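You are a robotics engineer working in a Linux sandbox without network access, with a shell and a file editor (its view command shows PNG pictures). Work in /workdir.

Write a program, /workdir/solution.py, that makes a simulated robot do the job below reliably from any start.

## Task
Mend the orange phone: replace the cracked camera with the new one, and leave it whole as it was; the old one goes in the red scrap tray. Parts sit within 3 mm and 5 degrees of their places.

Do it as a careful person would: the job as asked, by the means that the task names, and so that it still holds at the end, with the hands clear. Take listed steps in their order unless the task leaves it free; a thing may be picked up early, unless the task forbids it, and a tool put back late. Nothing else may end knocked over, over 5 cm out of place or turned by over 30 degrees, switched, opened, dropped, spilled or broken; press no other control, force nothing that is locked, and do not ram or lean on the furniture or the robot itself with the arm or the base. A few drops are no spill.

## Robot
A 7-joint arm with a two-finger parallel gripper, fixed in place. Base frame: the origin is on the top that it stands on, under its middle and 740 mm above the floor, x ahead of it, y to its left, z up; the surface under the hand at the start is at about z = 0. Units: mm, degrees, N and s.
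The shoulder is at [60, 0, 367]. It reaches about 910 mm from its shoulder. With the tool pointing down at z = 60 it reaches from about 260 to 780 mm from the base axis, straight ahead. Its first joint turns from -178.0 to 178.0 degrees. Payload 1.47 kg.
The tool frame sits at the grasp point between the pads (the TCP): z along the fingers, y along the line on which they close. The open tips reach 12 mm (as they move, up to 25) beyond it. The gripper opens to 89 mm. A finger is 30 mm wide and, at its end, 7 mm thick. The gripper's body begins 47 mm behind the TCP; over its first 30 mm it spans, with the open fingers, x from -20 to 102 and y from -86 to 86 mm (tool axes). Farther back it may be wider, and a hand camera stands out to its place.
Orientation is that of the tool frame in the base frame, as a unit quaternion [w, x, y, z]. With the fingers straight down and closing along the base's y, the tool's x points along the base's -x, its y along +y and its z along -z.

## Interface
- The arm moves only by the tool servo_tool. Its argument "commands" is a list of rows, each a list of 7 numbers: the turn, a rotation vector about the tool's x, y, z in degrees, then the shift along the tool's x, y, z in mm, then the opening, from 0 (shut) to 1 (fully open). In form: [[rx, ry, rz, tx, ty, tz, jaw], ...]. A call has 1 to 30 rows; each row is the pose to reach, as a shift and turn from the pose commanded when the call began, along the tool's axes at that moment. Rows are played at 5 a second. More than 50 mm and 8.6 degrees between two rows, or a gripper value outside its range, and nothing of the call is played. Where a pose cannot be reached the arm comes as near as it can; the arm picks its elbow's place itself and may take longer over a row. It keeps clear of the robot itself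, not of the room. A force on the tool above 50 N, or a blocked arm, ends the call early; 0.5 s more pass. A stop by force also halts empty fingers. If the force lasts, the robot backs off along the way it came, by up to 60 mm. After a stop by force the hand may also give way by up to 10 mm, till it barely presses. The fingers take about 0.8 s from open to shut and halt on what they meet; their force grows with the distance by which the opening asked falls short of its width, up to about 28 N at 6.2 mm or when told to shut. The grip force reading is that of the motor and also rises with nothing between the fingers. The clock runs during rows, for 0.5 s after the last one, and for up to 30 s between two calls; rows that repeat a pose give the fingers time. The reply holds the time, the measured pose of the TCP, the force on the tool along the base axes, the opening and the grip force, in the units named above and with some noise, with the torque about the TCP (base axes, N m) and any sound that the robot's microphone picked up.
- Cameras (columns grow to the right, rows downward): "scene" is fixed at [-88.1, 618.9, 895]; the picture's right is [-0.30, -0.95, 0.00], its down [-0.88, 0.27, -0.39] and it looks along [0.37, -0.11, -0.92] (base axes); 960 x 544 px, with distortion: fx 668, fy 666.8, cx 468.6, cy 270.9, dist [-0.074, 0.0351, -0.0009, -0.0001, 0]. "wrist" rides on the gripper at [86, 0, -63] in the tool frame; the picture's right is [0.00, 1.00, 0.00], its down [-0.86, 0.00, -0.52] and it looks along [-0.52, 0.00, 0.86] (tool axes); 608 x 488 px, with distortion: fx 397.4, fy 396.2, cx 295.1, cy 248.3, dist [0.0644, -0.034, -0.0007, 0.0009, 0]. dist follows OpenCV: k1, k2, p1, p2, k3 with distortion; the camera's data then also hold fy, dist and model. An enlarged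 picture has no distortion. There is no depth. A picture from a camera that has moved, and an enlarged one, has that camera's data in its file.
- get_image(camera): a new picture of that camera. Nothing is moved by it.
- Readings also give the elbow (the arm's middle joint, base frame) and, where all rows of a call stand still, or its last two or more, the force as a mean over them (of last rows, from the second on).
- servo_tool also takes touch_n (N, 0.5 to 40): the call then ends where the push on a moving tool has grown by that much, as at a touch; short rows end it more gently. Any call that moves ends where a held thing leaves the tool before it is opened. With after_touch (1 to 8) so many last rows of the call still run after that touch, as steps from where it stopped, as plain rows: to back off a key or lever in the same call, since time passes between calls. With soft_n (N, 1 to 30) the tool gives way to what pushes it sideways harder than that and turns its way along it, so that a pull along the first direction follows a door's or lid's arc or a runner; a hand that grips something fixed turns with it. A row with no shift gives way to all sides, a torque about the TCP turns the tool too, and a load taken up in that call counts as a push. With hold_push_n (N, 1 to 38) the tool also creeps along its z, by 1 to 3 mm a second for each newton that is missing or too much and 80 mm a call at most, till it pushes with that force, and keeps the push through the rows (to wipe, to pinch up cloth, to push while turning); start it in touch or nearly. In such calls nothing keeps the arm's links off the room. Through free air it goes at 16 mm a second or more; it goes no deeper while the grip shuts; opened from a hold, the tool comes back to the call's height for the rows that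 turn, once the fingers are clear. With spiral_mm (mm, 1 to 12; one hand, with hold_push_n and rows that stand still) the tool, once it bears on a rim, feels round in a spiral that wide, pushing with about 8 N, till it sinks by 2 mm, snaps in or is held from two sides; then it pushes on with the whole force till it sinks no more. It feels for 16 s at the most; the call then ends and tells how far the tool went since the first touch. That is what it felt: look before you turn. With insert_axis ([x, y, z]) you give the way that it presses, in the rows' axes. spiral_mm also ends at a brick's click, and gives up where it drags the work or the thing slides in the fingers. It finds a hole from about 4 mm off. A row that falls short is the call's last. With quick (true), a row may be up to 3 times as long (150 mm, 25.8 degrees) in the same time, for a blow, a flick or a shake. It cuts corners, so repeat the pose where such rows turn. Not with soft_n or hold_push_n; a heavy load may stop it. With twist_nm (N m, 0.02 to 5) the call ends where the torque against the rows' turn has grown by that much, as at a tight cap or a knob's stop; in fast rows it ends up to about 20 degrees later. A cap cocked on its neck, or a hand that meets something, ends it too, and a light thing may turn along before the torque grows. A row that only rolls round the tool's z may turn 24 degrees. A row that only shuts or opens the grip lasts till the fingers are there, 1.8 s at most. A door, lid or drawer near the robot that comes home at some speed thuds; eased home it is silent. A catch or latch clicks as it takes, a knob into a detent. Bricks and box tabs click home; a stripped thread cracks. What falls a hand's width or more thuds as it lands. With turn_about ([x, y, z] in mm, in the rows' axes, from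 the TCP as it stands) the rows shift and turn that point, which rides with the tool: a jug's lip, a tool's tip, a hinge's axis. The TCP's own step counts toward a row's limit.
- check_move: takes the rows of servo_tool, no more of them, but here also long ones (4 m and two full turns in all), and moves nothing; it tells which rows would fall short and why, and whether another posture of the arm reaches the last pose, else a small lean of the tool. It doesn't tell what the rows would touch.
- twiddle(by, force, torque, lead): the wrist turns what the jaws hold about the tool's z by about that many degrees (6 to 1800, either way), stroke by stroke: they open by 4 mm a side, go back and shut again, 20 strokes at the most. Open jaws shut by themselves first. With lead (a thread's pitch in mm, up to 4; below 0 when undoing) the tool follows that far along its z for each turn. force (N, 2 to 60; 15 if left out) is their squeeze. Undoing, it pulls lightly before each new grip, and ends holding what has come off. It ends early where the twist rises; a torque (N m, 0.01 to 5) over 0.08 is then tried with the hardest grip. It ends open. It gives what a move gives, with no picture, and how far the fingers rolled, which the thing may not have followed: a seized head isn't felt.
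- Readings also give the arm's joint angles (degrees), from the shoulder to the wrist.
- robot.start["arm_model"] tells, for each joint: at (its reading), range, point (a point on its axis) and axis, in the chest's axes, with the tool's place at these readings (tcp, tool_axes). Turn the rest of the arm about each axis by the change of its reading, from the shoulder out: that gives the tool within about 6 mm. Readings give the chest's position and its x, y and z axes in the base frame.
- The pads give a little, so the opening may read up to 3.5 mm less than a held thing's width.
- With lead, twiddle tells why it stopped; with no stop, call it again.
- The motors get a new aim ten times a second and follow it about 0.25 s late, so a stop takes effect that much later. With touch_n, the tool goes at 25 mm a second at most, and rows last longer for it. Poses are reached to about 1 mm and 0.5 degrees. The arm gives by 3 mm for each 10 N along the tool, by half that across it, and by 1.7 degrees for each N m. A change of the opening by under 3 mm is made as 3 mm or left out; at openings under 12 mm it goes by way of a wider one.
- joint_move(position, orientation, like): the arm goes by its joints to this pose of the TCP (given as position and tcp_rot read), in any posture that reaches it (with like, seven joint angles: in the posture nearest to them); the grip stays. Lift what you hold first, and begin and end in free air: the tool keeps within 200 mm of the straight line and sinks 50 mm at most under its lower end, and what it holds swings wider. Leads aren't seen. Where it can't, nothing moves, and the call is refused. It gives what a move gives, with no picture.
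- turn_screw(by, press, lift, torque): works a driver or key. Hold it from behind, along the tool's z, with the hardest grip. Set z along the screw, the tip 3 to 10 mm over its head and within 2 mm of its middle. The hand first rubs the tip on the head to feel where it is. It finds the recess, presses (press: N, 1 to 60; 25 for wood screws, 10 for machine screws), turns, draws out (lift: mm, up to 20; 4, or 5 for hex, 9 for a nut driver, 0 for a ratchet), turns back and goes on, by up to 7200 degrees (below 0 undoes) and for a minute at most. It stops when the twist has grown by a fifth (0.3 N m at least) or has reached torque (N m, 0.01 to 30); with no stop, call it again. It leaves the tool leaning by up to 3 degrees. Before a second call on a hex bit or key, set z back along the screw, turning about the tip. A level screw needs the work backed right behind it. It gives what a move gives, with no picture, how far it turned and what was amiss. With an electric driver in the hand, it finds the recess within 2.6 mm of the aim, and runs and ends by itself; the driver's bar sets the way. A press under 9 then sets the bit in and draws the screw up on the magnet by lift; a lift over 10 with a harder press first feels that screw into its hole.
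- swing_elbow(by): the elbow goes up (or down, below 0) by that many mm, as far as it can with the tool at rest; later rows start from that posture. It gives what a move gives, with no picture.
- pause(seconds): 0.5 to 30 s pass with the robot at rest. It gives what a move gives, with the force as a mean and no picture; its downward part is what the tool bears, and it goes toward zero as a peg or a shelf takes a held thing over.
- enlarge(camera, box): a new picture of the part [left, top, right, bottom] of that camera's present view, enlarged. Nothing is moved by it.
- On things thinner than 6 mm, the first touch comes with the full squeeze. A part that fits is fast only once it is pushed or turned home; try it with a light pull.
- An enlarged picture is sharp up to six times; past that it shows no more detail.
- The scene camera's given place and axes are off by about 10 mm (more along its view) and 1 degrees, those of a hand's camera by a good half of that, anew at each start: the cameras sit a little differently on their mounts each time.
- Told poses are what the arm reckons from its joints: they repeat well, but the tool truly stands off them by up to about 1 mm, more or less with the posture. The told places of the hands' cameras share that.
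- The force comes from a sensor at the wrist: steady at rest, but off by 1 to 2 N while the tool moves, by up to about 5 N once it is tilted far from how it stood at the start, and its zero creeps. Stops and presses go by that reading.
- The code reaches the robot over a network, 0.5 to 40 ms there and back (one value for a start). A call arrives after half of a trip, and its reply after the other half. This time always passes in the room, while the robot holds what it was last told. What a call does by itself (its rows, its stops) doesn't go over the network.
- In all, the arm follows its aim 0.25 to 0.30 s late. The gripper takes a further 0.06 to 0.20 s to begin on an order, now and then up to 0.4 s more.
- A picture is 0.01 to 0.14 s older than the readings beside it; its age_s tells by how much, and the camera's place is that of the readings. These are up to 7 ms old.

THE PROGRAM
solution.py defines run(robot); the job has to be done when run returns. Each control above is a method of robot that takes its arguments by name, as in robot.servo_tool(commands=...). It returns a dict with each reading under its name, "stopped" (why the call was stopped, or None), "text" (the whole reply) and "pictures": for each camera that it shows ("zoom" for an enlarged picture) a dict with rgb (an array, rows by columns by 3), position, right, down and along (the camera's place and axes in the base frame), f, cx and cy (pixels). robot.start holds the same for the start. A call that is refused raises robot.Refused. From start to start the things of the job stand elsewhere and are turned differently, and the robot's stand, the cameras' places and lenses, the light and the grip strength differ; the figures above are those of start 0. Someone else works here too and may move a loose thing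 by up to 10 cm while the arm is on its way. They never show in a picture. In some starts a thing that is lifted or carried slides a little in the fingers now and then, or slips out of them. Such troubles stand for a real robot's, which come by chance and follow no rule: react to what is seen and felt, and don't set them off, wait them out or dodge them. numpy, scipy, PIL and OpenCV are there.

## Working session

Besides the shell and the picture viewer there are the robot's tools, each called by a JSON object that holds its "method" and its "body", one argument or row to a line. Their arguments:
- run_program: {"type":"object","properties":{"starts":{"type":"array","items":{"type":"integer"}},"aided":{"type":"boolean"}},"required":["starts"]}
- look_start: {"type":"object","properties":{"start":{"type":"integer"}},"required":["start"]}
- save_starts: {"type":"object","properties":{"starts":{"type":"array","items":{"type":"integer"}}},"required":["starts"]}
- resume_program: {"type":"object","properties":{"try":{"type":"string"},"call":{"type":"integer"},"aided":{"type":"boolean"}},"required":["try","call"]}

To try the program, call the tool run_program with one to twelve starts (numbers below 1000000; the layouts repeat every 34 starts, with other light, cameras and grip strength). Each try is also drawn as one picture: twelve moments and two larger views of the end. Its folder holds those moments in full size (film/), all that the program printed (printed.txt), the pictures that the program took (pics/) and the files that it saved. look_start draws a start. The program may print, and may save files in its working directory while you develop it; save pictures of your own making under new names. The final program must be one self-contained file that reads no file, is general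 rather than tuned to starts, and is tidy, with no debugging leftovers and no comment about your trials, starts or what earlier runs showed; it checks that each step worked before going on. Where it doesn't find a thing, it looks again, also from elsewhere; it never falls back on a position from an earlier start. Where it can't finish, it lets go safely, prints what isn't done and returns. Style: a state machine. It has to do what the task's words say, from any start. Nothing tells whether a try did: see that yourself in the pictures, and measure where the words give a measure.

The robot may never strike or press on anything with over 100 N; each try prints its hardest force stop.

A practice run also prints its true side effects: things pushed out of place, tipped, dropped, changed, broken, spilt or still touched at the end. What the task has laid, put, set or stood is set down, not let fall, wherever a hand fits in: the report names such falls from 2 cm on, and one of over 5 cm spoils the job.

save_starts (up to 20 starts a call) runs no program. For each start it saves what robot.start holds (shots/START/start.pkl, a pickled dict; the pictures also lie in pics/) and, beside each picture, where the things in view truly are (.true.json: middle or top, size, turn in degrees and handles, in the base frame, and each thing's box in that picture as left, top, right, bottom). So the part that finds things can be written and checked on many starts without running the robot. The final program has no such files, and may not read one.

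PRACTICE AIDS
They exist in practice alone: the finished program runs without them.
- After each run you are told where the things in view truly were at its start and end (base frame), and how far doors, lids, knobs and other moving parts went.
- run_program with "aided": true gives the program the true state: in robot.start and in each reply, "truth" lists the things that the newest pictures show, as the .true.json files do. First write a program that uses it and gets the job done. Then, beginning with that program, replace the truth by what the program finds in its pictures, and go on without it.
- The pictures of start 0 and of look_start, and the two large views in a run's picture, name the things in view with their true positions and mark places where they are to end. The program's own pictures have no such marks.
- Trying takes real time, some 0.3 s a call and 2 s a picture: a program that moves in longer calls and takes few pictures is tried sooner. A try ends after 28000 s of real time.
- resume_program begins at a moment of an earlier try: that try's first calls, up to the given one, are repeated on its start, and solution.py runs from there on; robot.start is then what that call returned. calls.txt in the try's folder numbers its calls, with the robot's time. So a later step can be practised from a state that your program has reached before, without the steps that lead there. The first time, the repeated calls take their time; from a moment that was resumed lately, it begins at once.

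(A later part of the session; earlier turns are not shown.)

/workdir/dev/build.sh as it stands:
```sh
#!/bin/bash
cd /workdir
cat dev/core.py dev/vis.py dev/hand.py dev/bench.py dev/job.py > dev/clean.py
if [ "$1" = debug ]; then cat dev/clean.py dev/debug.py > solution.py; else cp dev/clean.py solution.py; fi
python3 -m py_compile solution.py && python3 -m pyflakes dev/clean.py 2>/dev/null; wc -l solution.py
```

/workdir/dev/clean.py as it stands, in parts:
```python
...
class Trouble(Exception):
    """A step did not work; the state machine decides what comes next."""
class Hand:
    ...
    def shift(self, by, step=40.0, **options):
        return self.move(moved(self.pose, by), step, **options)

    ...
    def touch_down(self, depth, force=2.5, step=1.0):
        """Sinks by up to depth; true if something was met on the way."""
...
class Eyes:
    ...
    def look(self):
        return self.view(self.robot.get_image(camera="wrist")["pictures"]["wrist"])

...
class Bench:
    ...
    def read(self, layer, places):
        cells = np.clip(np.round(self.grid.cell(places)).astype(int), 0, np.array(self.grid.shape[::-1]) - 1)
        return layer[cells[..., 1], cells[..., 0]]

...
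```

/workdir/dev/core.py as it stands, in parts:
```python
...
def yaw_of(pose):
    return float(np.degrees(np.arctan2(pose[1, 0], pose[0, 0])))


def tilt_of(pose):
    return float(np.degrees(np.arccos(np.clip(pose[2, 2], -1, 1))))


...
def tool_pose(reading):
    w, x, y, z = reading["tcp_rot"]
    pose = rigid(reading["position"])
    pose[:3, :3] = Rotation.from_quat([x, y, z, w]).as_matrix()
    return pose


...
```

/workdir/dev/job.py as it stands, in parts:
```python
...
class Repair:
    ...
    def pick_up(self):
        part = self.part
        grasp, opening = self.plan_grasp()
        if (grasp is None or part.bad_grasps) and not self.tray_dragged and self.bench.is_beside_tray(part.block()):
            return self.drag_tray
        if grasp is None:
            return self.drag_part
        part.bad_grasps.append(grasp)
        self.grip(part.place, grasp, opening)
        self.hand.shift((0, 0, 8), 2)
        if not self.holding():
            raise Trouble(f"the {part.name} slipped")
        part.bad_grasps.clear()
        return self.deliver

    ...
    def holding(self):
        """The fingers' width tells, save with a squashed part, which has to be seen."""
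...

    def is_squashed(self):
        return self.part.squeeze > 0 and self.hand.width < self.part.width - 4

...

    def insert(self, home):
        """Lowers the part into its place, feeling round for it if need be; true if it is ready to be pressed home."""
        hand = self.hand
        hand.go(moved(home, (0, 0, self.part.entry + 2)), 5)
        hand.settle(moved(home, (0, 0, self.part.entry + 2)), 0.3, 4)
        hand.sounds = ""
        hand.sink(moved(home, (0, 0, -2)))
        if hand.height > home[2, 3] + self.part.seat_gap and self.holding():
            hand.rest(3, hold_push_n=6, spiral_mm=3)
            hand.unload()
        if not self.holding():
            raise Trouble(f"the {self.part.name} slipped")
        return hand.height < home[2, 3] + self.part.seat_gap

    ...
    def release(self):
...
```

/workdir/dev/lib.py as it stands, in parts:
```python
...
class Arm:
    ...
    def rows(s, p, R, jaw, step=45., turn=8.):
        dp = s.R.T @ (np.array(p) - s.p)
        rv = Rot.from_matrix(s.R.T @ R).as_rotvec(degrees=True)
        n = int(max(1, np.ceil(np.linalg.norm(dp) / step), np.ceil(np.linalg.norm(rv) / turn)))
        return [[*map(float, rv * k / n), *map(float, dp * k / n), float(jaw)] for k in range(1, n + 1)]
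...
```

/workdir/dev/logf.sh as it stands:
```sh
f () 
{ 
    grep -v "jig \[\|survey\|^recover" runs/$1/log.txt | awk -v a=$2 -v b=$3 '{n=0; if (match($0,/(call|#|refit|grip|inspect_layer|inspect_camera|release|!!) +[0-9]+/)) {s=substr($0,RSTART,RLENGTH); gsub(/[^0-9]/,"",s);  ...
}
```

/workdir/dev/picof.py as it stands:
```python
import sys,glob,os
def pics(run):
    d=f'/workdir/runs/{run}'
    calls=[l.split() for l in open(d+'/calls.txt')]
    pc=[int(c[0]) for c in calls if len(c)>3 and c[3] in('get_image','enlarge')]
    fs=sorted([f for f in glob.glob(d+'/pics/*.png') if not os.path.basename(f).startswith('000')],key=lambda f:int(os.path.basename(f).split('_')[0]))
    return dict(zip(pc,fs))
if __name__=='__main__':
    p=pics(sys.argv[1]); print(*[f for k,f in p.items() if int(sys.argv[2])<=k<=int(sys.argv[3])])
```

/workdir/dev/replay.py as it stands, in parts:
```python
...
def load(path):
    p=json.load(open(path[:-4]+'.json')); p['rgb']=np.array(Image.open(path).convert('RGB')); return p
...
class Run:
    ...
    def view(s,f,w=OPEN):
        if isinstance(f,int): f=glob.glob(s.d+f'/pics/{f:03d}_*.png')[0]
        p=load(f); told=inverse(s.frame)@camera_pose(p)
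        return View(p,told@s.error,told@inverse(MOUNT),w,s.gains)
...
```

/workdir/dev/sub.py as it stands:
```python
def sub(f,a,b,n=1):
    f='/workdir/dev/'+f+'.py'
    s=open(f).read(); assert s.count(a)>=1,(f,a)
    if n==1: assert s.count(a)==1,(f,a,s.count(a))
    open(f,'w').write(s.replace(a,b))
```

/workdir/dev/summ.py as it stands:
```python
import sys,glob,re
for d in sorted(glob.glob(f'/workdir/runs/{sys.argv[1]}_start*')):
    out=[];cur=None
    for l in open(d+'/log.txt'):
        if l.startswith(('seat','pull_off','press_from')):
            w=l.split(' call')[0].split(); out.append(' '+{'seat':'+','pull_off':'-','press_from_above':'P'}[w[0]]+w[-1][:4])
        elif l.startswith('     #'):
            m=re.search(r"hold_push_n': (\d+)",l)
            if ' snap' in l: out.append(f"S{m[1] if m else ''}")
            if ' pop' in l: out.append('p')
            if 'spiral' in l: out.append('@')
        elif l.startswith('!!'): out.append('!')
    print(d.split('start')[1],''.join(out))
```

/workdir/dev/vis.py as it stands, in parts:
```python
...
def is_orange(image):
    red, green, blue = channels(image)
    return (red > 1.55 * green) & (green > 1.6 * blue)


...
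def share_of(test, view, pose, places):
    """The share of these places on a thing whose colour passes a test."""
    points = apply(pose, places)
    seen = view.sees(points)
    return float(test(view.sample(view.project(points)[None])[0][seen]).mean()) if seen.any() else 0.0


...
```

View /tmp/m.png

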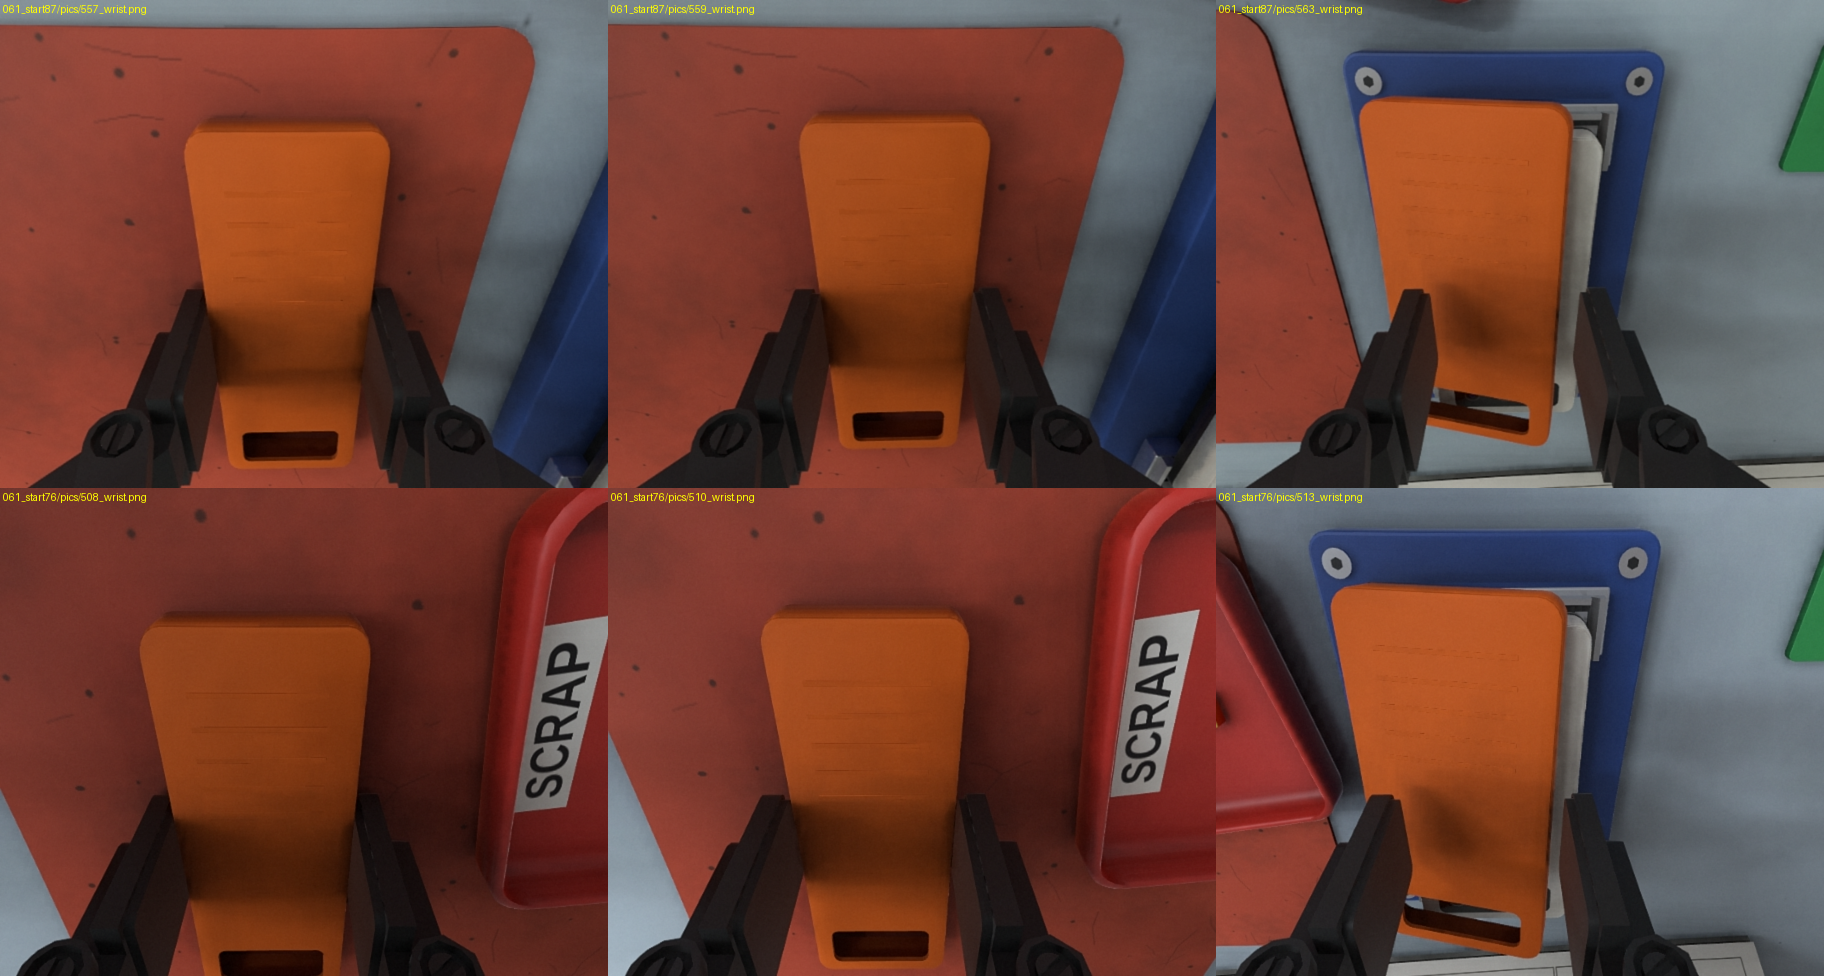

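```bash
cd /workdir; cat > /tmp/e.py <<'EOF'
import sys,re,glob,json
sys.path.insert(0,'/workdir/dev')
from picof import pics
exec(open('/workdir/dev/replay.py').read())
for d in sorted(glob.glob('/workdir/runs/061_start*'))+sorted(glob.glob('/workdir/runs/054_start*')):
    run=d.split('/')[-1]; L=open(d+'/log.txt').read().split('\n'); pm=pics(run)
    for i,l in enumerate(L):
        if l.startswith('pick_up bumper'):
            g=[x for x in L[i:i+5] if x.startswith('    grip')]
            if not g: continue
            n=int(g[0].split()[1]); ks=[k for k in pm if n<=k<=n+9][:4]; out=[]
            for k in ks:
                p=load(pm[k]); im=p['rgb'].astype(np.float32)
                if 'zoom' in pm[k]: continue
                m=is_orange(im); rows=np.nonzero(m[:,280:310].mean(1)>0.5)[0]
                top=rows.min() if len(rows) else -1
                out.append((k-n,int(top),int(m[top+40].sum())))
            w=[x for x in L[i:i+9] if x.startswith('    refit')]
            print(run[2:],' '.join(g[0].split()[2:]),out)
EOF
python3 /tmp/e.py; diff <(sed -n '/def grip/,/def insert/p' dev/job_v5.py) <(sed -n '/def grip/,/def insert/p' dev/job.py)
```

```text
1_start68 tool [ -14.8 -158.7 26. ] head -180 w 44.8 hold [-0. -0.1 12.7] [(0, 139, 214), (2, 139, 213), (5, 138, 210), (7, 138, 210)]
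1_start69 tool [ -9.9 -131.5 25.8] head 180 w 45.1 hold [ 0.3 -0.6 12.8] [(0, 143, 253), (2, 145, 250), (5, 144, 247), (7, 144, 247)]
1_start70 tool [ -9.9 -129. 26.3] head 180 w 45.1 hold [ 0.1 0.1 13.3] [(0, 153, 208), (2, 153, 209), (5, 152, 204), (7, 152, 204)]
1_start71 tool [ -14.9 -174.4 26.4] head 179 w 45.3 hold [-0.2 -0.4 13.3] [(0, 132, 248), (2, 132, 247), (5, 131, 245), (7, 131, 244)]
1_start72 tool [ -10. -129.4 26.5] head 180 w 45.3 hold [ 0.1 0.5 13.6] [(0, 138, 228), (2, 138, 226), (5, 137, 222), (7, 137, 222)]
1_start73 tool [ -9.6 -129.8 27. ] head 180 w 43.5 hold [ 0.6 0.1 13.5] [(0, 131, 216), (2, 132, 214), (5, 131, 210), (7, 131, 211)]
1_start74 tool [ -10.3 -130.6 27. ] head -180 w 42.4 hold [-0. -0.5 14. ] [(0, 116, 242), (2, 116, 259), (5, 113, 237), (7, 113, 237)]
1_start75 tool [ -10.7 -127.7 27.3] head 180 w 45.4 hold [ 0.1 -0. 14.1] [(0, 126, 238), (2, 126, 235), (5, 125, 231), (7, 125, 231)]
1_start76 tool [ 18.2 -204.2 26.2] head -180 w 45.2 hold [-0.1 -0.4 13.1] [(0, 127, 231), (2, 120, 209), (5, 103, 229), (7, 107, 237)]
1_start76 tool [ -7.2 -12.1 57.7] head -180 w 61.6 hold [ 1. -0.8 13.1] []
1_start76 tool [ 19.6 -204.9 26.3] head -180 w 44.4 hold [ 0.1 0.2 13.3] [(0, 127, 231), (2, 127, 229), (5, 126, 226), (7, 126, 226)]
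1_start81 tool [ -8.3 -179.8 27. ] head -180 w 43.6 hold [ 0.2 -0. 14. ] [(0, 136, 235), (2, 137, 236), (5, 135, 232), (7, 135, 232)]
1_start85 tool [ 39.3 -129.1 26.7] head -180 w 42.5 hold [ 0.4 -0.2 13.7] [(0, 162, 193), (2, 162, 192), (5, 161, 188), (7, 161, 188)]
1_start87 tool [ -10. -129.5 26.2] head -180 w 44.9 hold [ 0.4 -0.2 13.3] [(0, 121, 206), (2, 113, 191), (5, 102, 207), (7, 101, 218)]
1_start87 tool [ -8.5 -14.7 55.9] head -179 w 61.6 hold [ 0.6 -0.2 12.2] []
1_start87 tool [ -8.6 -129.6 27. ] head 180 w 44.9 hold [ 0.6 -0.7 13.8] [(0, 118, 204), (2, 120, 202), (5, 119, 199), (7, 119, 199)]
4_start1 tool [ -8. -118.6 27. ] head -180 w 45.1 hold [ 0.4 -0.1 13.8] [(0, 130, 203), (2, 130, 200), (5, 129, 197), (7, 129, 196)]
4_start10 tool [ -9.2 -119. 26.4] head -180 w 45.2 hold [ 0.2 -0.2 13.3] [(0, 142, 206), (2, 142, 205), (5, 141, 201), (7, 141, 202)]
4_start12 tool [ -9.5 -120. 27. ] head -180 w 45.4 hold [ 0.1 -0.4 13.9] [(0, 143, 202), (2, 144, 200), (5, 143, 196), (7, 143, 196)]
4_start2 tool [ 1. -142.8 26.1] head 179 w 44.8 hold [ 0.3 0.4 12.9] [(0, 112, 222), (2, 112, 222), (5, 112, 217), (7, 112, 217)]
4_start4 tool [ -10.7 -121. 25.6] head -180 w 45.1 hold [ 0.3 0.5 12.7] [(0, 126, 246), (2, 126, 243), (5, 125, 240), (7, 125, 239)]
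4_start5 tool [ -8.2 -120.5 26.6] head -180 w 45.1 hold [ 1. 0.3 13.4] [(0, 168, 215), (2, 169, 214), (5, 168, 209), (7, 168, 209)]
4_start6 tool [ -4.2 -150.1 26.8] head 180 w 44.8 hold [ 0.5 0.2 13.3] [(0, 146, 222), (2, 146, 221), (5, 145, 217), (7, 145, 217)]
4_start8 tool [ 31.7 -213.1 27.2] head 180 w 45.3 hold [ 0.6 -0.2 14. ] [(0, 99, 287), (2, 100, 292), (5, 99, 234), (7, 99, 234)]
1c1
<     def grip(self, place, grasp, opening):
---
>     def grip(self, place, goal, opening):
4c4
<         self.approach(moved(place @ grasp, (0, 0, HOVER)))
---
>         self.approach(moved(goal, (0, 0, HOVER)))
6c6
<             place, share = self.refit(place, (4, 4, 0.01 if part.seated else part.slack[2], 0.01, 0.01, 4))
---
>             seen, share = self.refit(place, (4, 4, 0.01 if part.seated else part.slack[2], 0.01, 0.01, 4))
9c9
<         goal = place @ grasp
---
>             place, goal = seen, seen @ inverse(place) @ goal
11c11,12
<         if hand.sink(moved(goal, (0, 0, -5 * part.is_camera)), 3):
---
>         doubt = part.is_camera * (1.7 if JIG.beside(place[:3, 3]) < 15 else 4.5)
>         if hand.sink(moved(goal, (0, 0, -doubt - TIP_GAP * part.is_camera)), 3):
17,18c18
<                 if part.is_camera and early > (-1.2 if JIG.beside(place[:3, 3]) < 15 else -3):
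<                     place = moved(place, (0, 0, early))
---
>                 place = moved(place, (0, 0, early * part.is_camera))
21c21
<         if not self.holding() or hand.width > max(part.width + 2.5, 19):
---
>         if not self.holding() or hand.width > max(opening - 3, 19):
```

```bash
cd /workdir; cat > /tmp/e.py <<'EOF'
import sys,re,glob,json
sys.path.insert(0,'/workdir/dev')
from picof import pics
exec(open('/workdir/dev/replay.py').read())
for d in sorted(glob.glob('/workdir/runs/061_start*'))+['/workdir/runs/054_start8']:
    run=d.split('/')[-1]; L=open(d+'/log.txt').read().split('\n'); pm=pics(run); r=Run(run)
    for i,l in enumerate(L):
        if l.startswith('pick_up bumper'):
            g=[x for x in L[i:i+5] if x.startswith('    grip')]
            if not g: continue
            w=float(g[0].split(' w ')[1].split()[0]); hz=float(g[0].split()[-1].strip(']'))
            if w>55: continue
            n=int(g[0].split()[1]); ks=[k for k in pm if n<=k<=n+9][:3]; out=[]
            for k in ks:
                v=r.view(pm[k],w)
                pts=np.array([(x,y,hz) for x in (28,34,40) for y in np.arange(-26,26,0.2)])
                out.append(round(52*share_of(is_orange,v,v.tool,pts),1))
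            print(run[2:],w,out)
EOF
python3 /tmp/e.py
```

```text
1_start68 44.8 [44.0, 43.7, 42.8]
1_start69 45.1 [44.2, 43.8, 43.0]
1_start70 45.1 [44.4, 43.9, 42.9]
1_start71 45.3 [44.1, 43.9, 43.1]
1_start72 45.3 [44.1, 43.9, 43.1]
1_start73 43.5 [43.1, 42.5, 41.7]Traceback (most recent call last):
  File "/tmp/e.py", line 11, in <module>
    w=float(g[0].split(' w ')[1].split()[0]); hz=float(g[0].split()[-1].strip(']'))
                                                 ~~~~~^^^^^^^^^^^^^^^^^^^^^^^^^^^^^
ValueError: could not convert string to float: ''
```

```bash
cd /workdir; sed -i "s/hz=float(g\[0\].split()\[-1\].strip('\]'))/hz=float(g[0].strip('] ').split()[-1])/" /tmp/e.py; python3 /tmp/e.py | tail -n 9
```

```text
1_start74 42.4 [42.3, 45.0, 40.9]
1_start75 45.4 [44.8, 44.4, 43.2]
1_start76 45.2 [44.3, 39.3, 43.0]
1_start76 44.4 [44.1, 43.9, 43.0]
1_start81 43.6 [42.7, 42.5, 41.7]
1_start85 42.5 [41.7, 41.5, 40.3]
1_start87 44.9 [44.3, 40.8, 40.1]
1_start87 44.9 [43.9, 43.8, 42.6]
4_start8 45.3 [45.3, 44.3, 43.1]
```

```bash
cd /workdir/dev; python3 - <<'EOF'
from sub import sub
sub('job', """        self.hand.shift((0, 0, 8), 2)
        if not self.holding():
            raise Trouble(f"the {part.name} slipped")
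        part.bad_grasps.clear()
""", """        self.lift()
        part.bad_grasps.clear()
""")
sub('job', """    def is_squashed(self):""", '''    def shown_width(self):
        """How wide a squashed part shows in front of the fingers; less, once it has slid down between them."""
        view = self.eyes.look()
        across = np.array(list(product((28, 34, 40), np.arange(-26, 26, 0.2), (self.hold[2, 3],))))
        return min(52 * share_of(self.part.colour, view, view.tool, across), self.hand.width)

    def is_squashed(self):''')
sub('job', """    def insert(self, home):""", '''    def lift(self):
        """Lifts the part a little; if it slides in the fingers, it is put back at once."""
        before = self.shown_width() if self.is_squashed() else None
        self.hand.shift((0, 0, 8), 2)
        if not self.holding():
            raise Trouble(f"the {self.part.name} slipped")
        if before is not None and self.shown_width() < before - 2.3:
            self.hand.touch_down(8, 3)
            self.release()
            raise Trouble(f"the {self.part.name} slid in the fingers")

    def insert(self, home):''')
EOF
cd ..; dev/build.sh debug; cp dev/job.py dev/job_v7.py
```

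```text
1815 solution.py
```

{"method": "run_program", "body": {
  "starts": [76,87,77,78,79,80,82,83,84,86,102,103],
  "aided": true
}}

```text
start 76: the program ran to its end; ended at 645 s after 521 calls; force stops 0; side effects: none; picture: runs/062_start76/film.png
truly, at the start (base frame, mm): rear shell middle [559.0, 177.0, 30.0], turned -135.0 degrees; new camera middle [513.0, 311.0, 2.0], turned -56.0 degrees; bumper case middle [559.0, 177.0, 31.0], turned -135.0 degrees; red scrap tray top [465.0, 114.0, 6.0], turned 144.0 degrees; scrap tray middle [465.0, 114.0, 10.0], turned 144.0 degrees; repair leaflet middle [687.0, -36.0, 133.0], turned -129.0 degrees; round cell middle [258.0, -74.0, 35.0], turned -135.0 degrees
truly, at the end (base frame, mm): rear shell middle [559.0, 177.0, 30.0], turned -134.0 degrees; bumper case middle [559.0, 177.0, 31.0], turned -134.0 degrees; cracked camera middle [462.0, 108.0, 8.0], turned -135.0 degrees; red scrap tray top [465.0, 114.0, 6.0], turned 144.0 degrees; scrap tray middle [465.0, 114.0, 10.0], turned 144.0 degrees; repair leaflet middle [687.0, -36.0, 133.0], turned -129.0 degrees; round cell middle [295.0, -111.0, 35.0], turned -85.0 degrees; round cell middle [258.0, -74.0, 35.0], turned -135.0 degrees; contact plate middle [344.0, -175.0, 19.0], turned -133.0 degrees; round cell middle [265.0, -141.0, 35.0], turned 15.0 degrees; round cell middle [228.0, -104.0, 35.0], turned -35.0 degrees; round cell middle [235.0, -170.0, 35.0], turned 115.0 degrees; round cell middle [199.0, -134.0, 35.0], turned 65.0 degrees
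calls 521 t 644.5 real 566

start 87: the program ran to its end; ended at 707 s after 546 calls; force stops 0; side effects: none; picture: runs/062_start87/film.png
truly, at the start (base frame, mm): opened chassis middle [594.0, 212.0, 23.0], turned -135.0 degrees; rear shell middle [594.0, 212.0, 30.0], turned -135.0 degrees; new camera middle [636.0, 379.0, 2.0], turned -136.0 degrees; bumper case middle [594.0, 212.0, 31.0], turned -135.0 degrees; red scrap tray top [460.0, 279.0, 4.0], turned -146.0 degrees; round cell middle [330.0, -76.0, 35.0], turned -85.0 degrees; round cell middle [300.0, -105.0, 35.0], turned 15.0 degrees; contact plate middle [380.0, -139.0, 19.0], turned -133.0 degrees; round cell middle [293.0, -39.0, 35.0], turned -135.0 degrees; charger board middle [298.0, -221.0, 19.0], turned -137.0 degrees; power bank leaflet middle [370.0, -434.0, 133.0], turned -135.0 degrees
truly, at the end (base frame, mm): opened chassis middle [594.0, 212.0, 23.0], turned -135.0 degrees; rear shell middle [594.0, 212.0, 30.0], turned -135.0 degrees; bumper case middle [594.0, 212.0, 31.0], turned -135.0 degrees; cracked camera middle [459.0, 285.0, 6.0], turned -135.0 degrees; red scrap tray top [460.0, 279.0, 4.0], turned -146.0 degrees; scrap tray middle [460.0, 279.0, 8.0], turned -146.0 degrees; repair leaflet middle [776.0, 26.0, 133.0], turned -130.0 degrees; round cell middle [330.0, -76.0, 35.0], turned -85.0 degrees
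calls 546 t 706.6 real 583

start 77: the program ran to its end; ended at 644 s after 511 calls; force stops 0; side effects: none; picture: runs/062_start77/film.png
truly, at the start (base frame, mm): opened chassis middle [594.0, 212.0, 23.0], turned -135.0 degrees; rear shell middle [594.0, 212.0, 30.0], turned -135.0 degrees; new camera middle [541.0, 386.0, 2.0], turned -170.0 degrees; bumper case middle [594.0, 212.0, 31.0], turned -135.0 degrees; red scrap tray top [479.0, 163.0, 6.0], turned 178.0 degrees; scrap tray middle [479.0, 163.0, 10.0], turned 178.0 degrees
truly, at the end (base frame, mm): rear shell middle [594.0, 212.0, 30.0], turned -135.0 degrees; bumper case middle [594.0, 212.0, 31.0], turned -135.0 degrees; cracked camera middle [476.0, 156.0, 8.0], turned -135.0 degrees; red scrap tray top [479.0, 163.0, 6.0], turned 178.0 degrees; scrap tray middle [479.0, 163.0, 10.0], turned 178.0 degrees; repair leaflet middle [795.0, 81.0, 133.0], turned -127.0 degrees; round cell middle [293.0, -39.0, 35.0], turned -135.0 degrees; round cell middle [330.0, -76.0, 35.0], turned -85.0 degrees; round cell middle [264.0, -69.0, 35.0], turned -35.0 degrees; round cell middle [300.0, -105.0, 35.0], turned 15.0 degrees; round cell middle [234.0, -98.0, 35.0], turned 65.0 degrees; round cell middle [271.0, -135.0, 35.0], turned 115.0 degrees
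calls 511 t 644.0 real 567

start 78: the program ran to its end; ended at 670 s after 519 calls; force stops 0; side effects: none; picture: runs/062_start78/film.png
truly, at the start (base frame, mm): opened chassis middle [559.0, 177.0, 23.0], turned -135.0 degrees; rear shell middle [559.0, 177.0, 30.0], turned -135.0 degrees; new camera middle [456.0, 242.0, 2.0], turned -83.0 degrees; bumper case middle [559.0, 177.0, 31.0], turned -135.0 degrees; red scrap tray top [666.0, 211.0, 4.0], turned -135.0 degrees; round cell middle [295.0, -111.0, 35.0], turned -85.0 degrees; repair leaflet middle [804.0, -3.0, 133.0], turned -135.0 degrees; contact plate middle [344.0, -175.0, 19.0], turned -133.0 degrees; round cell middle [258.0, -74.0, 35.0], turned -135.0 degrees; round cell middle [265.0, -141.0, 35.0], turned 15.0 degrees; scrap tray middle [666.0, 211.0, 8.0], turned -135.0 degrees; round cell middle [228.0, -104.0, 35.0], turned -35.0 degrees; round cell middle [235.0, -170.0, 35.0], turned 115.0 degrees; round cell middle [199.0, -134.0, 35.0], turned 65.0 degrees; charger board middle [263.0, -256.0, 19.0], turned -137.0 degrees; round cell middle [206.0, -200.0, 35.0], turned -145.0 degrees
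truly, at the end (base frame, mm): opened chassis middle [559.0, 177.0, 23.0], turned -135.0 degrees; rear shell middle [559.0, 177.0, 30.0], turned -135.0 degrees; bumper case middle [559.0, 177.0, 31.0], turned -135.0 degrees; cracked camera middle [661.0, 215.0, 6.0], turned -135.0 degrees; red scrap tray top [667.0, 211.0, 4.0], turned -135.0 degrees; scrap tray middle [667.0, 211.0, 8.0], turned -135.0 degrees; repair leaflet middle [804.0, -3.0, 133.0], turned -135.0 degrees
382 pick_up the rear shell is not where it was
calls 519 t 670.3 real 573

start 79: the program ran to its end; ended at 635 s after 505 calls; force stops 0; side effects: none; picture: runs/062_start79/film.png
truly, at the start (base frame, mm): rear shell middle [417.0, 106.0, 30.0], turned -135.0 degrees; new camera middle [566.0, 45.0, 2.0], turned -32.0 degrees; bumper case middle [417.0, 106.0, 31.0], turned -135.0 degrees; red scrap tray top [544.0, 213.0, 4.0], turned -126.0 degrees; repair leaflet middle [628.0, -83.0, 133.0], turned -135.0 degrees; scrap tray middle [544.0, 213.0, 8.0], turned -126.0 degrees
truly, at the end (base frame, mm): opened chassis middle [417.0, 106.0, 23.0], turned -135.0 degrees; rear shell middle [417.0, 106.0, 30.0], turned -135.0 degrees; bumper case middle [417.0, 106.0, 31.0], turned -135.0 degrees; cracked camera middle [536.0, 215.0, 6.0], turned -135.0 degrees; red scrap tray top [544.0, 213.0, 4.0], turned -126.0 degrees; scrap tray middle [544.0, 213.0, 8.0], turned -126.0 degrees; repair leaflet middle [628.0, -83.0, 133.0], turned -135.0 degrees
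calls 505 t 634.6 real 547

start 80: the program ran to its end; ended at 663 s after 518 calls; force stops 0; side effects: none; picture: runs/062_start80/film.png
truly, at the start (base frame, mm): opened chassis middle [594.0, 212.0, 23.0], turned -135.0 degrees; rear shell middle [594.0, 212.0, 30.0], turned -135.0 degrees; new camera middle [659.0, 271.0, 2.0], turned -11.0 degrees; bumper case middle [594.0, 212.0, 31.0], turned -135.0 degrees; red scrap tray top [702.0, 405.0, 4.0], turned -104.0 degrees; round cell middle [330.0, -76.0, 35.0], turned -85.0 degrees; round cell middle [293.0, -39.0, 35.0], turned -135.0 degrees; round cell middle [300.0, -105.0, 35.0], turned 15.0 degrees; round cell middle [264.0, -69.0, 35.0], turned -35.0 degrees; contact plate middle [380.0, -139.0, 19.0], turned -133.0 degrees; repair leaflet middle [731.0, -38.0, 133.0], turned -140.0 degrees; round cell middle [271.0, -135.0, 35.0], turned 115.0 degrees; round cell middle [234.0, -98.0, 35.0], turned 65.0 degrees; round cell middle [241.0, -165.0, 35.0], turned -145.0 degrees; round cell middle [204.0, -128.0, 35.0], turned 165.0 degrees; charger board middle [298.0, -221.0, 19.0], turned -137.0 degrees
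truly, at the end (base frame, mm): opened chassis middle [594.0, 212.0, 23.0], turned -135.0 degrees; rear shell middle [594.0, 212.0, 30.0], turned -135.0 degrees; bumper case middle [594.0, 212.0, 31.0], turned -135.0 degrees; cracked camera middle [692.0, 391.0, 6.0], turned -148.0 degrees; red scrap tray top [702.0, 405.0, 4.0], turned -104.0 degrees; scrap tray middle [702.0, 405.0, 8.0], turned -104.0 degrees; repair leaflet middle [731.0, -38.0, 133.0], turned -140.0 degrees
calls 518 t 663.3 real 570

start 82: the program ran to its end; ended at 696 s after 544 calls; force stops 0; side effects: none; picture: runs/062_start82/film.png
truly, at the start (base frame, mm): opened chassis middle [453.0, 71.0, 23.0], turned -135.0 degrees; rear shell middle [453.0, 71.0, 30.0], turned -135.0 degrees; new camera middle [425.0, 176.0, 2.0], turned 52.0 degrees; bumper case middle [453.0, 71.0, 31.0], turned -135.0 degrees; red scrap tray top [594.0, 134.0, 4.0], turned -135.0 degrees; repair leaflet middle [571.0, -162.0, 133.0], turned -132.0 degrees; scrap tray middle [594.0, 134.0, 8.0], turned -135.0 degrees
truly, at the end (base frame, mm): rear shell middle [453.0, 71.0, 30.0], turned -135.0 degrees; bumper case middle [453.0, 71.0, 31.0], turned -135.0 degrees; cracked camera middle [588.0, 141.0, 6.0], turned -136.0 degrees; red scrap tray top [594.0, 134.0, 4.0], turned -135.0 degrees; scrap tray middle [594.0, 134.0, 8.0], turned -135.0 degrees; repair leaflet middle [571.0, -162.0, 133.0], turned -132.0 degrees
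calls 544 t 696.1 real 597

start 83: the program ran to its end; ended at 622 s after 503 calls; force stops 0; side effects: none; picture: runs/062_start83/film.png
truly, at the start (base frame, mm): rear shell middle [594.0, 212.0, 30.0], turned -135.0 degrees; new camera middle [556.0, 119.0, 4.0], turned -111.0 degrees; bumper case middle [594.0, 212.0, 31.0], turned -135.0 degrees; red scrap tray top [699.0, 278.0, 4.0], turned -106.0 degrees; contact plate middle [380.0, -139.0, 19.0], turned -133.0 degrees; round cell middle [330.0, -76.0, 35.0], turned -85.0 degrees; repair leaflet middle [723.0, -24.0, 133.0], turned -123.0 degrees; round cell middle [300.0, -105.0, 35.0], turned 15.0 degrees; round cell middle [271.0, -135.0, 35.0], turned 115.0 degrees; charger board middle [298.0, -221.0, 19.0], turned -137.0 degrees; round cell middle [293.0, -39.0, 35.0], turned -135.0 degrees; round cell middle [264.0, -69.0, 35.0], turned -35.0 degrees; round cell middle [241.0, -165.0, 35.0], turned -145.0 degrees; power bank leaflet middle [370.0, -434.0, 133.0], turned -135.0 degrees; round cell middle [234.0, -98.0, 35.0], turned 65.0 degrees; round cell middle [204.0, -128.0, 35.0], turned 165.0 degrees
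truly, at the end (base frame, mm): opened chassis middle [594.0, 212.0, 23.0], turned -135.0 degrees; rear shell middle [594.0, 212.0, 30.0], turned -135.0 degrees; bumper case middle [594.0, 212.0, 31.0], turned -135.0 degrees; cracked camera middle [691.0, 277.0, 6.0], turned -135.0 degrees; red scrap tray top [700.0, 278.0, 4.0], turned -106.0 degrees; scrap tray middle [700.0, 278.0, 8.0], turned -106.0 degrees; repair leaflet middle [723.0, -24.0, 133.0], turned -123.0 degrees
calls 503 t 622.3 real 528

start 84: the program ran to its end; ended at 703 s after 540 calls; force stops 0; side effects: none; picture: runs/062_start84/film.png
truly, at the start (base frame, mm): opened chassis middle [523.0, 141.0, 23.0], turned -135.0 degrees; rear shell middle [523.0, 141.0, 30.0], turned -135.0 degrees; new camera middle [701.0, 210.0, 2.0], turned 119.0 degrees; bumper case middle [523.0, 141.0, 31.0], turned -135.0 degrees; red scrap tray top [443.0, 286.0, 4.0], turned -2.0 degrees; repair leaflet middle [655.0, -106.0, 133.0], turned -142.0 degrees; round cell middle [260.0, -146.0, 35.0], turned -85.0 degrees; contact plate middle [309.0, -210.0, 19.0], turned -133.0 degrees; scrap tray middle [443.0, 286.0, 8.0], turned -2.0 degrees
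truly, at the end (base frame, mm): opened chassis middle [523.0, 141.0, 23.0], turned -135.0 degrees; rear shell middle [523.0, 141.0, 30.0], turned -135.0 degrees; bumper case middle [523.0, 141.0, 31.0], turned -135.0 degrees; cracked camera middle [443.0, 278.0, 6.0], turned -135.0 degrees; red scrap tray top [443.0, 286.0, 4.0], turned -2.0 degrees; scrap tray middle [443.0, 286.0, 8.0], turned -2.0 degrees; repair leaflet middle [655.0, -106.0, 133.0], turned -142.0 degrees
calls 540 t 703.0 real 588

start 86: the program ran to its end; ended at 6 s after 7 calls; force stops 0; side effects: none; picture: runs/062_start86/film.png
truly, at the start (base frame, mm): opened chassis middle [220.0, 520.0, 23.0], turned -90.0 degrees; rear shell middle [220.0, 520.0, 30.0], turned -90.0 degrees; new camera middle [100.0, 463.0, 2.0], turned 91.0 degrees; bumper case middle [220.0, 520.0, 31.0], turned -90.0 degrees; red scrap tray top [290.0, 642.0, 4.0], turned -127.0 degrees
truly, at the end (base frame, mm): opened chassis middle [220.0, 520.0, 23.0], turned -90.0 degrees; rear shell middle [220.0, 520.0, 30.0], turned -90.0 degrees; new camera middle [100.0, 463.0, 2.0], turned 91.0 degrees; bumper case middle [220.0, 520.0, 31.0], turned -90.0 degrees; red scrap tray top [290.0, 642.0, 4.0], turned -127.0 degrees
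1 find_phone a move was cut short (stopped in row 3: the arm was blocked (arm near the robot's body); the commanded pose is now the measured on
4 find_phone a move was cut short (stopped in row 1: the arm was blocked (arm near the robot's body); the commanded pose is now the measured on
7 find_phone a move was cut short (stopped in row 1: the arm was blocked (arm near the robot's body); the commanded pose is now the measured on
debug stop
calls 7 t 6.2 real 3

start 102: the program ran to its end; ended at 824 s after 604 calls; force stops 0; side effects: none; picture: runs/062_start102/film.png
truly, at the start (base frame, mm): rear shell middle [220.0, 520.0, 30.0], turned -90.0 degrees; new camera middle [312.0, 568.0, 2.0], turned 46.0 degrees; bumper case middle [220.0, 520.0, 31.0], turned -90.0 degrees; red scrap tray top [275.0, 665.0, 4.0], turned -90.0 degrees; repair leaflet middle [481.0, 493.0, 133.0], turned -79.0 degrees; contact plate middle [317.0, 120.0, 19.0], turned -88.0 degrees; round cell middle [237.0, 130.0, 35.0], turned -40.0 degrees; round cell middle [237.0, 88.0, 35.0], turned 60.0 degrees; round cell middle [185.0, 130.0, 35.0], turned -90.0 degrees; round cell middle [237.0, 46.0, 35.0], turned 160.0 degrees; charger board middle [317.0, 5.0, 19.0], turned -92.0 degrees; round cell middle [185.0, 88.0, 35.0], turned 10.0 degrees; power bank leaflet middle [519.0, -95.0, 133.0], turned -90.0 degrees; round cell middle [237.0, 4.0, 35.0], turned -100.0 degrees; round cell middle [185.0, 46.0, 35.0], turned 110.0 degrees
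truly, at the end (base frame, mm): opened chassis middle [220.0, 520.0, 23.0], turned -90.0 degrees; rear shell middle [220.0, 520.0, 30.0], turned -90.0 degrees; bumper case middle [210.0, 391.0, 8.0], turned -90.0 degrees; cracked camera middle [268.0, 663.0, 6.0], turned -90.0 degrees; red scrap tray top [275.0, 665.0, 4.0], turned -90.0 degrees; round cell middle [185.0, 130.0, 35.0], turned -90.0 degrees; repair leaflet middle [481.0, 493.0, 133.0], turned -79.0 degrees; scrap tray middle [275.0, 665.0, 8.0], turned -90.0 degrees; round cell middle [185.0, 88.0, 35.0], turned 10.0 degrees; round cell middle [185.0, 46.0, 35.0], turned 110.0 degrees; round cell middle [185.0, 4.0, 35.0], turned -150.0 degrees; round cell middle [237.0, 4.0, 35.0], turned -100.0 degrees; charger board middle [317.0, 5.0, 19.0], turned -92.0 degrees
305 check_seat the new camera does not sit right
331 pick_up the fingers missed the new camera
604 pick_up the bumper case is not where it was
debug stop
calls 604 t 824.0 real 665

start 103: the program ran to its end; ended at 647 s after 510 calls; force stops 0; side effects: none; picture: runs/062_start103/film.png
truly, at the start (base frame, mm): opened chassis middle [520.0, -220.0, 23.0], turned -180.0 degrees; rear shell middle [520.0, -220.0, 30.0], turned -180.0 degrees; new camera middle [495.0, -96.0, 2.0], turned 107.0 degrees; bumper case middle [520.0, -220.0, 31.0], turned -180.0 degrees; red scrap tray top [626.0, -317.0, 4.0], turned -126.0 degrees; scrap tray middle [626.0, -317.0, 8.0], turned -126.0 degrees
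truly, at the end (base frame, mm): opened chassis middle [520.0, -220.0, 23.0], turned -180.0 degrees; rear shell middle [520.0, -220.0, 30.0], turned 180.0 degrees; bumper case middle [520.0, -220.0, 31.0], turned 180.0 degrees; cracked camera middle [622.0, -312.0, 6.0], turned 180.0 degrees; red scrap tray top [626.0, -317.0, 4.0], turned -126.0 degrees; scrap tray middle [626.0, -317.0, 8.0], turned -126.0 degrees; repair leaflet middle [453.0, -519.0, 133.0], turned 180.0 degrees
calls 510 t 646.9 real 550
```

```bash
cd /workdir; python3 dev/summ.py 062; . dev/logf.sh; cat runs/062_start86/log.txt | cut -c1-260; f 062_start102 235 400
```

```text
102  -casep -shelp -shiep -bracp -camep +came@pS!! +cameS6@ +bracS8 +shieS14 +shelS26!
103  -casep -shelp -shiep -bracp -camep +cameS14 +bracS8 +shieS20 +shelS32 +case@S32
76  -casep -shelp -shiep -bracp -camep +cameS14 +bracS14 +shieS26 +shelS26 +case@@S38
77  -casep -shelp -shiep -bracp -camep +came@S14 +bracS14 +shieS26 +shelS26 +case@S26
78  -casep -shelp -shiep -bracp -camep +came@S20 +bracS8 +shieS26! +shelS26 +case@S26
79  -casep -shelp -shiep -bracp -camep +cameS6@ +bracS8 +shieS26 +shelS26 +caseS20
80  -casep -shelp -shiep -bracp -camep +cameS14 +bracS14 +shieS26 +shelS32 +case@S26
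82  -casep -shelp -shiep -bracp -camep +came +cameS8 +bracS8 +shie@S26 +shel@S20 +case@S32
83  -casep -shelp -shiep -bracp -camep +cameS6@ +bracS8 +shieS26 +shel@S20 +case@S26
84  -casep -shelp -shiep -bracp -camep +came +cameS20 +bracS8 +shieS26 +shelS26 +case@S20
86 !!!
87  -casep -shelp -shiep -bracp -camep +came@S8 +bracS14 +shieS14 +shelS26 +case@S26
find_phone new camera call 0 t 0.0
     # 1 {} [-169.5  461.2  340.5] F [-0.2  0.2  0.5] w 88.7  stopped in row 3: the arm was blocked (arm near the robot's body)
!! 1 a move was cut short (stopped in row 3: the arm was blocked (arm near the robot's body); the commanded pose is now the measured one)
recover new camera call 1 t 1.1
     # 3 {} [-169.5  460.5  338.7] F [ 0.  -0.1  0.2] w 88.7  stopped in row 1: the arm was blocked (arm near the robot's body)
find_phone new camera call 3 t 3.0
     # 4 {} [-169.4  461.1  339.8] F [-0.2  0.6  1. ] w 88.7  stopped in row 1: the arm was blocked (arm near the robot's body)
!! 4 a move was cut short (stopped in row 1: the arm was blocked (arm near the robot's body); the commanded pose is now the measured one)
recover new camera call 4 t 3.7
find_phone new camera call 6 t 5.6
     # 7 {} [-169.3  460.4  348.3] F [-0.1  0.  -0.1] w 88.7  stopped in row 1: the arm was blocked (arm near the robot's body)
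!! 7 a move was cut short (stopped in row 1: the arm was blocked (arm near the robot's body); the commanded pose is now the measured one)
 # 236 {'touch_n': 3} [-134.8 -9.9 26.5] F [-0.1 -0.1 0.4] w 13.2 stopped in row 8: touch
 release 238 [-134.8 -1.1 4.4 0. 0. 12.7]
fetch new camera call 247 t 339.5
 inspect_camera 253 [-134.8 -1.1 4.4] -> [-135.3 -2.6 4.4 0. 0. 0.9] up truth [-134.8 -3. 1.8] top 5.0 yaw 1.1 tilt 0
pick_up new camera call 253 t 344.8
 refit 257 [-135. -2.4 4.2 0. 0. 0.9] share 0.98 moved [ 0.3 0.2 -0.2 0. 0. -0. ] truth [-134.8 -3. 1.8] top 5.0 yaw 1.1 tilt 0
 # 262 {'touch_n': 3} [-135.1 3.8 25.4] F [-0.2 0.1 0.7] w 18.7 stopped in row 3: touch
 grip 265 tool [-135.2 3.9 26.4] head 91 w 12.7 hold [-6.3 0.1 21.9]
seat new camera call 266 t 362.6
 refit 273 [48. 15.1 45.9 0.6 0.2 -0.2] share 0.95 moved [-0.2 0.6 -0.1 0.6 -0. -0.3] truth [48.2 14.1 43.7] top 46.0 yaw 0.0 tilt 0
 # 280 {'touch_n': 2.5} [48.8 20.7 56.2] F [-0.1 1.9 0. ] w 12.7 stopped in row 3: touch
 # 281 {'hold_push_n': 6, 'spiral_mm': 3} [47.9 18.8 54. ] F [-0.2 1. 5.8] w 13.2 
 insert 284 home [48.3 19.5 52.6] 90.1 at [47.3 18.7 54.4] 89.7 True
 # 285 {'hold_push_n': 8, 'soft_n': 2} [47.3 18.8 54. ] F [ 0.1 -1.5 7.2] w 12.7 
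 # 286 {'hold_push_n': 14, 'soft_n': 2} [47.8 18.7 53.8] F [-0.6 -2.8 12.8] w 12.7 
 # 287 {'hold_push_n': 20, 'soft_n': 2} [48.1 18.9 53.3] F [-0. -3. 18.2] w 12.7 
 # 288 {'hold_push_n': 26, 'soft_n': 2} [48.1 18.9 52.8] F [-0.5 -2.5 23.8] w 12.7 
 # 289 {'hold_push_n': 32, 'soft_n': 2} [48.1 18.8 52.6] F [-0.7 -2.4 29.9] w 12.7 
 # 290 {'hold_push_n': 38, 'soft_n': 2} [48. 18.7 52.6] F [-1. -1.6 36. ] w 12.7 
 # 295 {} [47.9 18.1 52.7] F [3.6 6.4 6.9] w 12.7 pop 
 # 301 {} [47.7 17.8 53.7] F [0.6 2.1 3.4] w 18.0 snap 
 release 302 [47.6 13.6 31.1 0. 0. -0.2]
check_seat new camera call 302 t 427.4
 refit 305 [47.4 10.5 30.8 -0.1 -0. -0.4] share 1.00 moved [-0.6 -4.5 0.1 -0.1 -0. -0.4] truth [47.2 11.1 29.7] top 33.0 yaw 0.0 tilt 0
!! 305 the new camera does not sit right
fetch new camera call 315 t 444.6
 inspect_camera 321 [47.4 10.5 30.8] -> [47.3 11.2 31.6 0. 0. -0.5] up truth [47.3 11. 29.8] top 33.0 yaw 0.1 tilt 0
pick_up new camera call 321 t 449.7
 refit 325 [47.5 11. 31.6 0. -0. 0.1] share 1.00 moved [ 0.2 -0.3 -0. 0. -0. 0.6] truth [47.3 11. 29.8] top 33.0 yaw 0.1 tilt 0
 # 329 {'touch_n': 3} [55.1 21. 55.6] F [ 0.3 -0.1 0.8] w 24.7 stopped in row 3: touch
!! 331 the fingers missed the new camera
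 release 334 [47.2 11.1 31.4 0. 0. 0.1]
fetch new camera call 345 t 485.1
 inspect_camera 351 [47.2 11.1 31.4] -> [48.3 12.1 31.3 0. 0. 87.4] up truth [48.4 11.9 29.8] top 33.0 yaw -3.0 tilt 0
pick_up new camera call 351 t 490.2
 refit 355 [48.2 11.6 31.3 0. 0. -2.7] share 0.99 moved [-0. -0.5 0. 0. 0. -0.1] truth [48.4 11.9 29.8] top 33.0 yaw -3.0 tilt 0
 # 360 {'touch_n': 3} [49.2 25. 52.5] F [0.4 0. 1.1] w 19.2 stopped in row 3: touch
 grip 363 tool [49.4 24.9 53.4] head 87 w 12.7 hold [-13.2 -0.6 21.9]
lay_aside new camera call 364 t 508.6
 # 368 {'touch_n': 3} [-134.6 12.9 25.4] F [0.7 0.3 0.4] w 12.7 stopped in row 9: touch
 release 370 [-135.1 -0.3 4.4 0. 0. 0.4]
fetch new camera call 379 t 536.5
 inspect_camera 385 [-135.1 -0.3 4.4] -> [-134.7 -0. 4.4 0. 0. 0.6] up truth [-134.4 -0.1 1.6] top 5.0 yaw 0.0 tilt 0
pick_up new camera call 385 t 541.8
 refit 389 [-134.3 0.8 4.2 0. 0. 0.6] share 1.00 moved [ 0.4 0.8 -0.2 0. 0. -0. ] truth [-134.4 -0.1 1.6] top 5.0 yaw 0.0 tilt 0
 # 394 {'touch_n': 3} [-134.9 6.8 25.2] F [0.4 0. 0.5] w 19.7 stopped in row 3: touch
 grip 397 tool [-134.9 6.7 26.1] head 90 w 12.7 hold [-6. 0.5 21.8]
seat new camera call 398 t 559.7
```

{"method": "save_starts", "body": {
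  "starts": [86]
}}

```text
shots/86: start.pkl, pics/000_scene.true.json, pics/000_wrist.true.json
```

```bash
cd /workdir; python3 - <<'EOF'
import pickle,glob,numpy as np
exec(open('dev/core.py').read())
np.set_printoptions(suppress=True,linewidth=170,precision=0)
for f in sorted(glob.glob('shots/*/start.pkl'),key=lambda f:int(f.split('/')[1])):
    s=pickle.load(open(f,'rb')); T=tool_pose(s)
    print(f.split('/')[1],T[:3,3],round(yaw_of(T)),round(tilt_of(T)),np.array(s['joint angles']),np.array(s['elbow']))
EOF
```

```text
0 [  9. 394. 276.] 180 180 [ 91. -10.   6. 137.   1.  54. -84.] [ 54.  -1. 665.]
1 [454.  90. 340.] 180 180 [  93.  -40.  -65.  126.  -37.   76. -136.] [ 116. -168.  606.]
2 [ 432. -165.  305.] -180 180 [-45. -11.  20. 132.   4.  59. 152.] [ 67.  18. 664.]
3 [457. -78. 338.] -180 180 [-100.  -53.   67.  125.   48.   86.  129.] [145. 211. 559.]
4 [ 224. -420.  258.] 180 180 [-68.   1.  -1. 127.   0.  51. 111.] [ 82. -55. 659.]
5 [263. 328. 318.] 180 180 [  50.  -15.    8.  134.    2.   61. -124.] [ 36. -17. 663.]
6 [ 188. -361.  250.] 180 180 [-76. -10.   5. 142.   1.  49. 108.] [ 64.   3. 665.]
7 [ 182. -380.  316.] -180 180 [-78. -13.   5. 132.   1.  60. 107.] [ 62.  14. 664.]
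8 [259. 287. 256.] 180 180 [  48.  -18.    7.  148.    3.   50. -127.] [ 27. -26. 662.]
9 [457. -75. 285.] -180 180 [-100.  -54.   73.  130.   52.   79.  128.] [147. 217. 551.]
10 [457.  74. 296.] 180 180 [  88.  -34.  -69.  131.  -35.   67. -141.] [ 105. -152.  619.]
11 [458.  70. 294.] -180 180 [  88.  -34.  -69.  132.  -35.   66. -142.] [ 104. -151.  620.]
12 [ 495. -107.  258.] -180 180 [ -5.   1.  -9. 128.   0.  51. 166.] [115. -13. 659.]
13 [ 317. -381.  324.] -180 180 [-57.  -2.   1. 120.   0.  62. 124.] [ 85. -36. 661.]
14 [438. 270. 336.] 180 180 [  30.   -1.    6.  117.    0.   64. -144.] [ 97.  27. 661.]
15 [485. 222. 278.] 180 180 [   8.    5.   21.  119.   -2.   56. -151.] [133.  28. 654.]
16 [451. 108. 274.] 180 180 [  91.  -28.  -71.  134.  -30.   60. -141.] [ 113. -122.  634.]
17 [454. -88. 271.] 180 180 [-102.  -55.   74.  132.   54.   78.  126.] [157. 216. 547.]
18 [-22. 525. 250.] 180 180 [ 94.  16.   6. 110.  -2.  54. -80.] [ 47. 132. 634.]
19 [462.  14. 280.] 180 180 [  79.  -32.  -70.  133.  -34.   63. -151.] [  83. -147.  625.]
86 [-170.  461.  327.] -180 180 [104.   9.  13. 106.  -2.  65. -62.] [ 25.  90. 649.]
```

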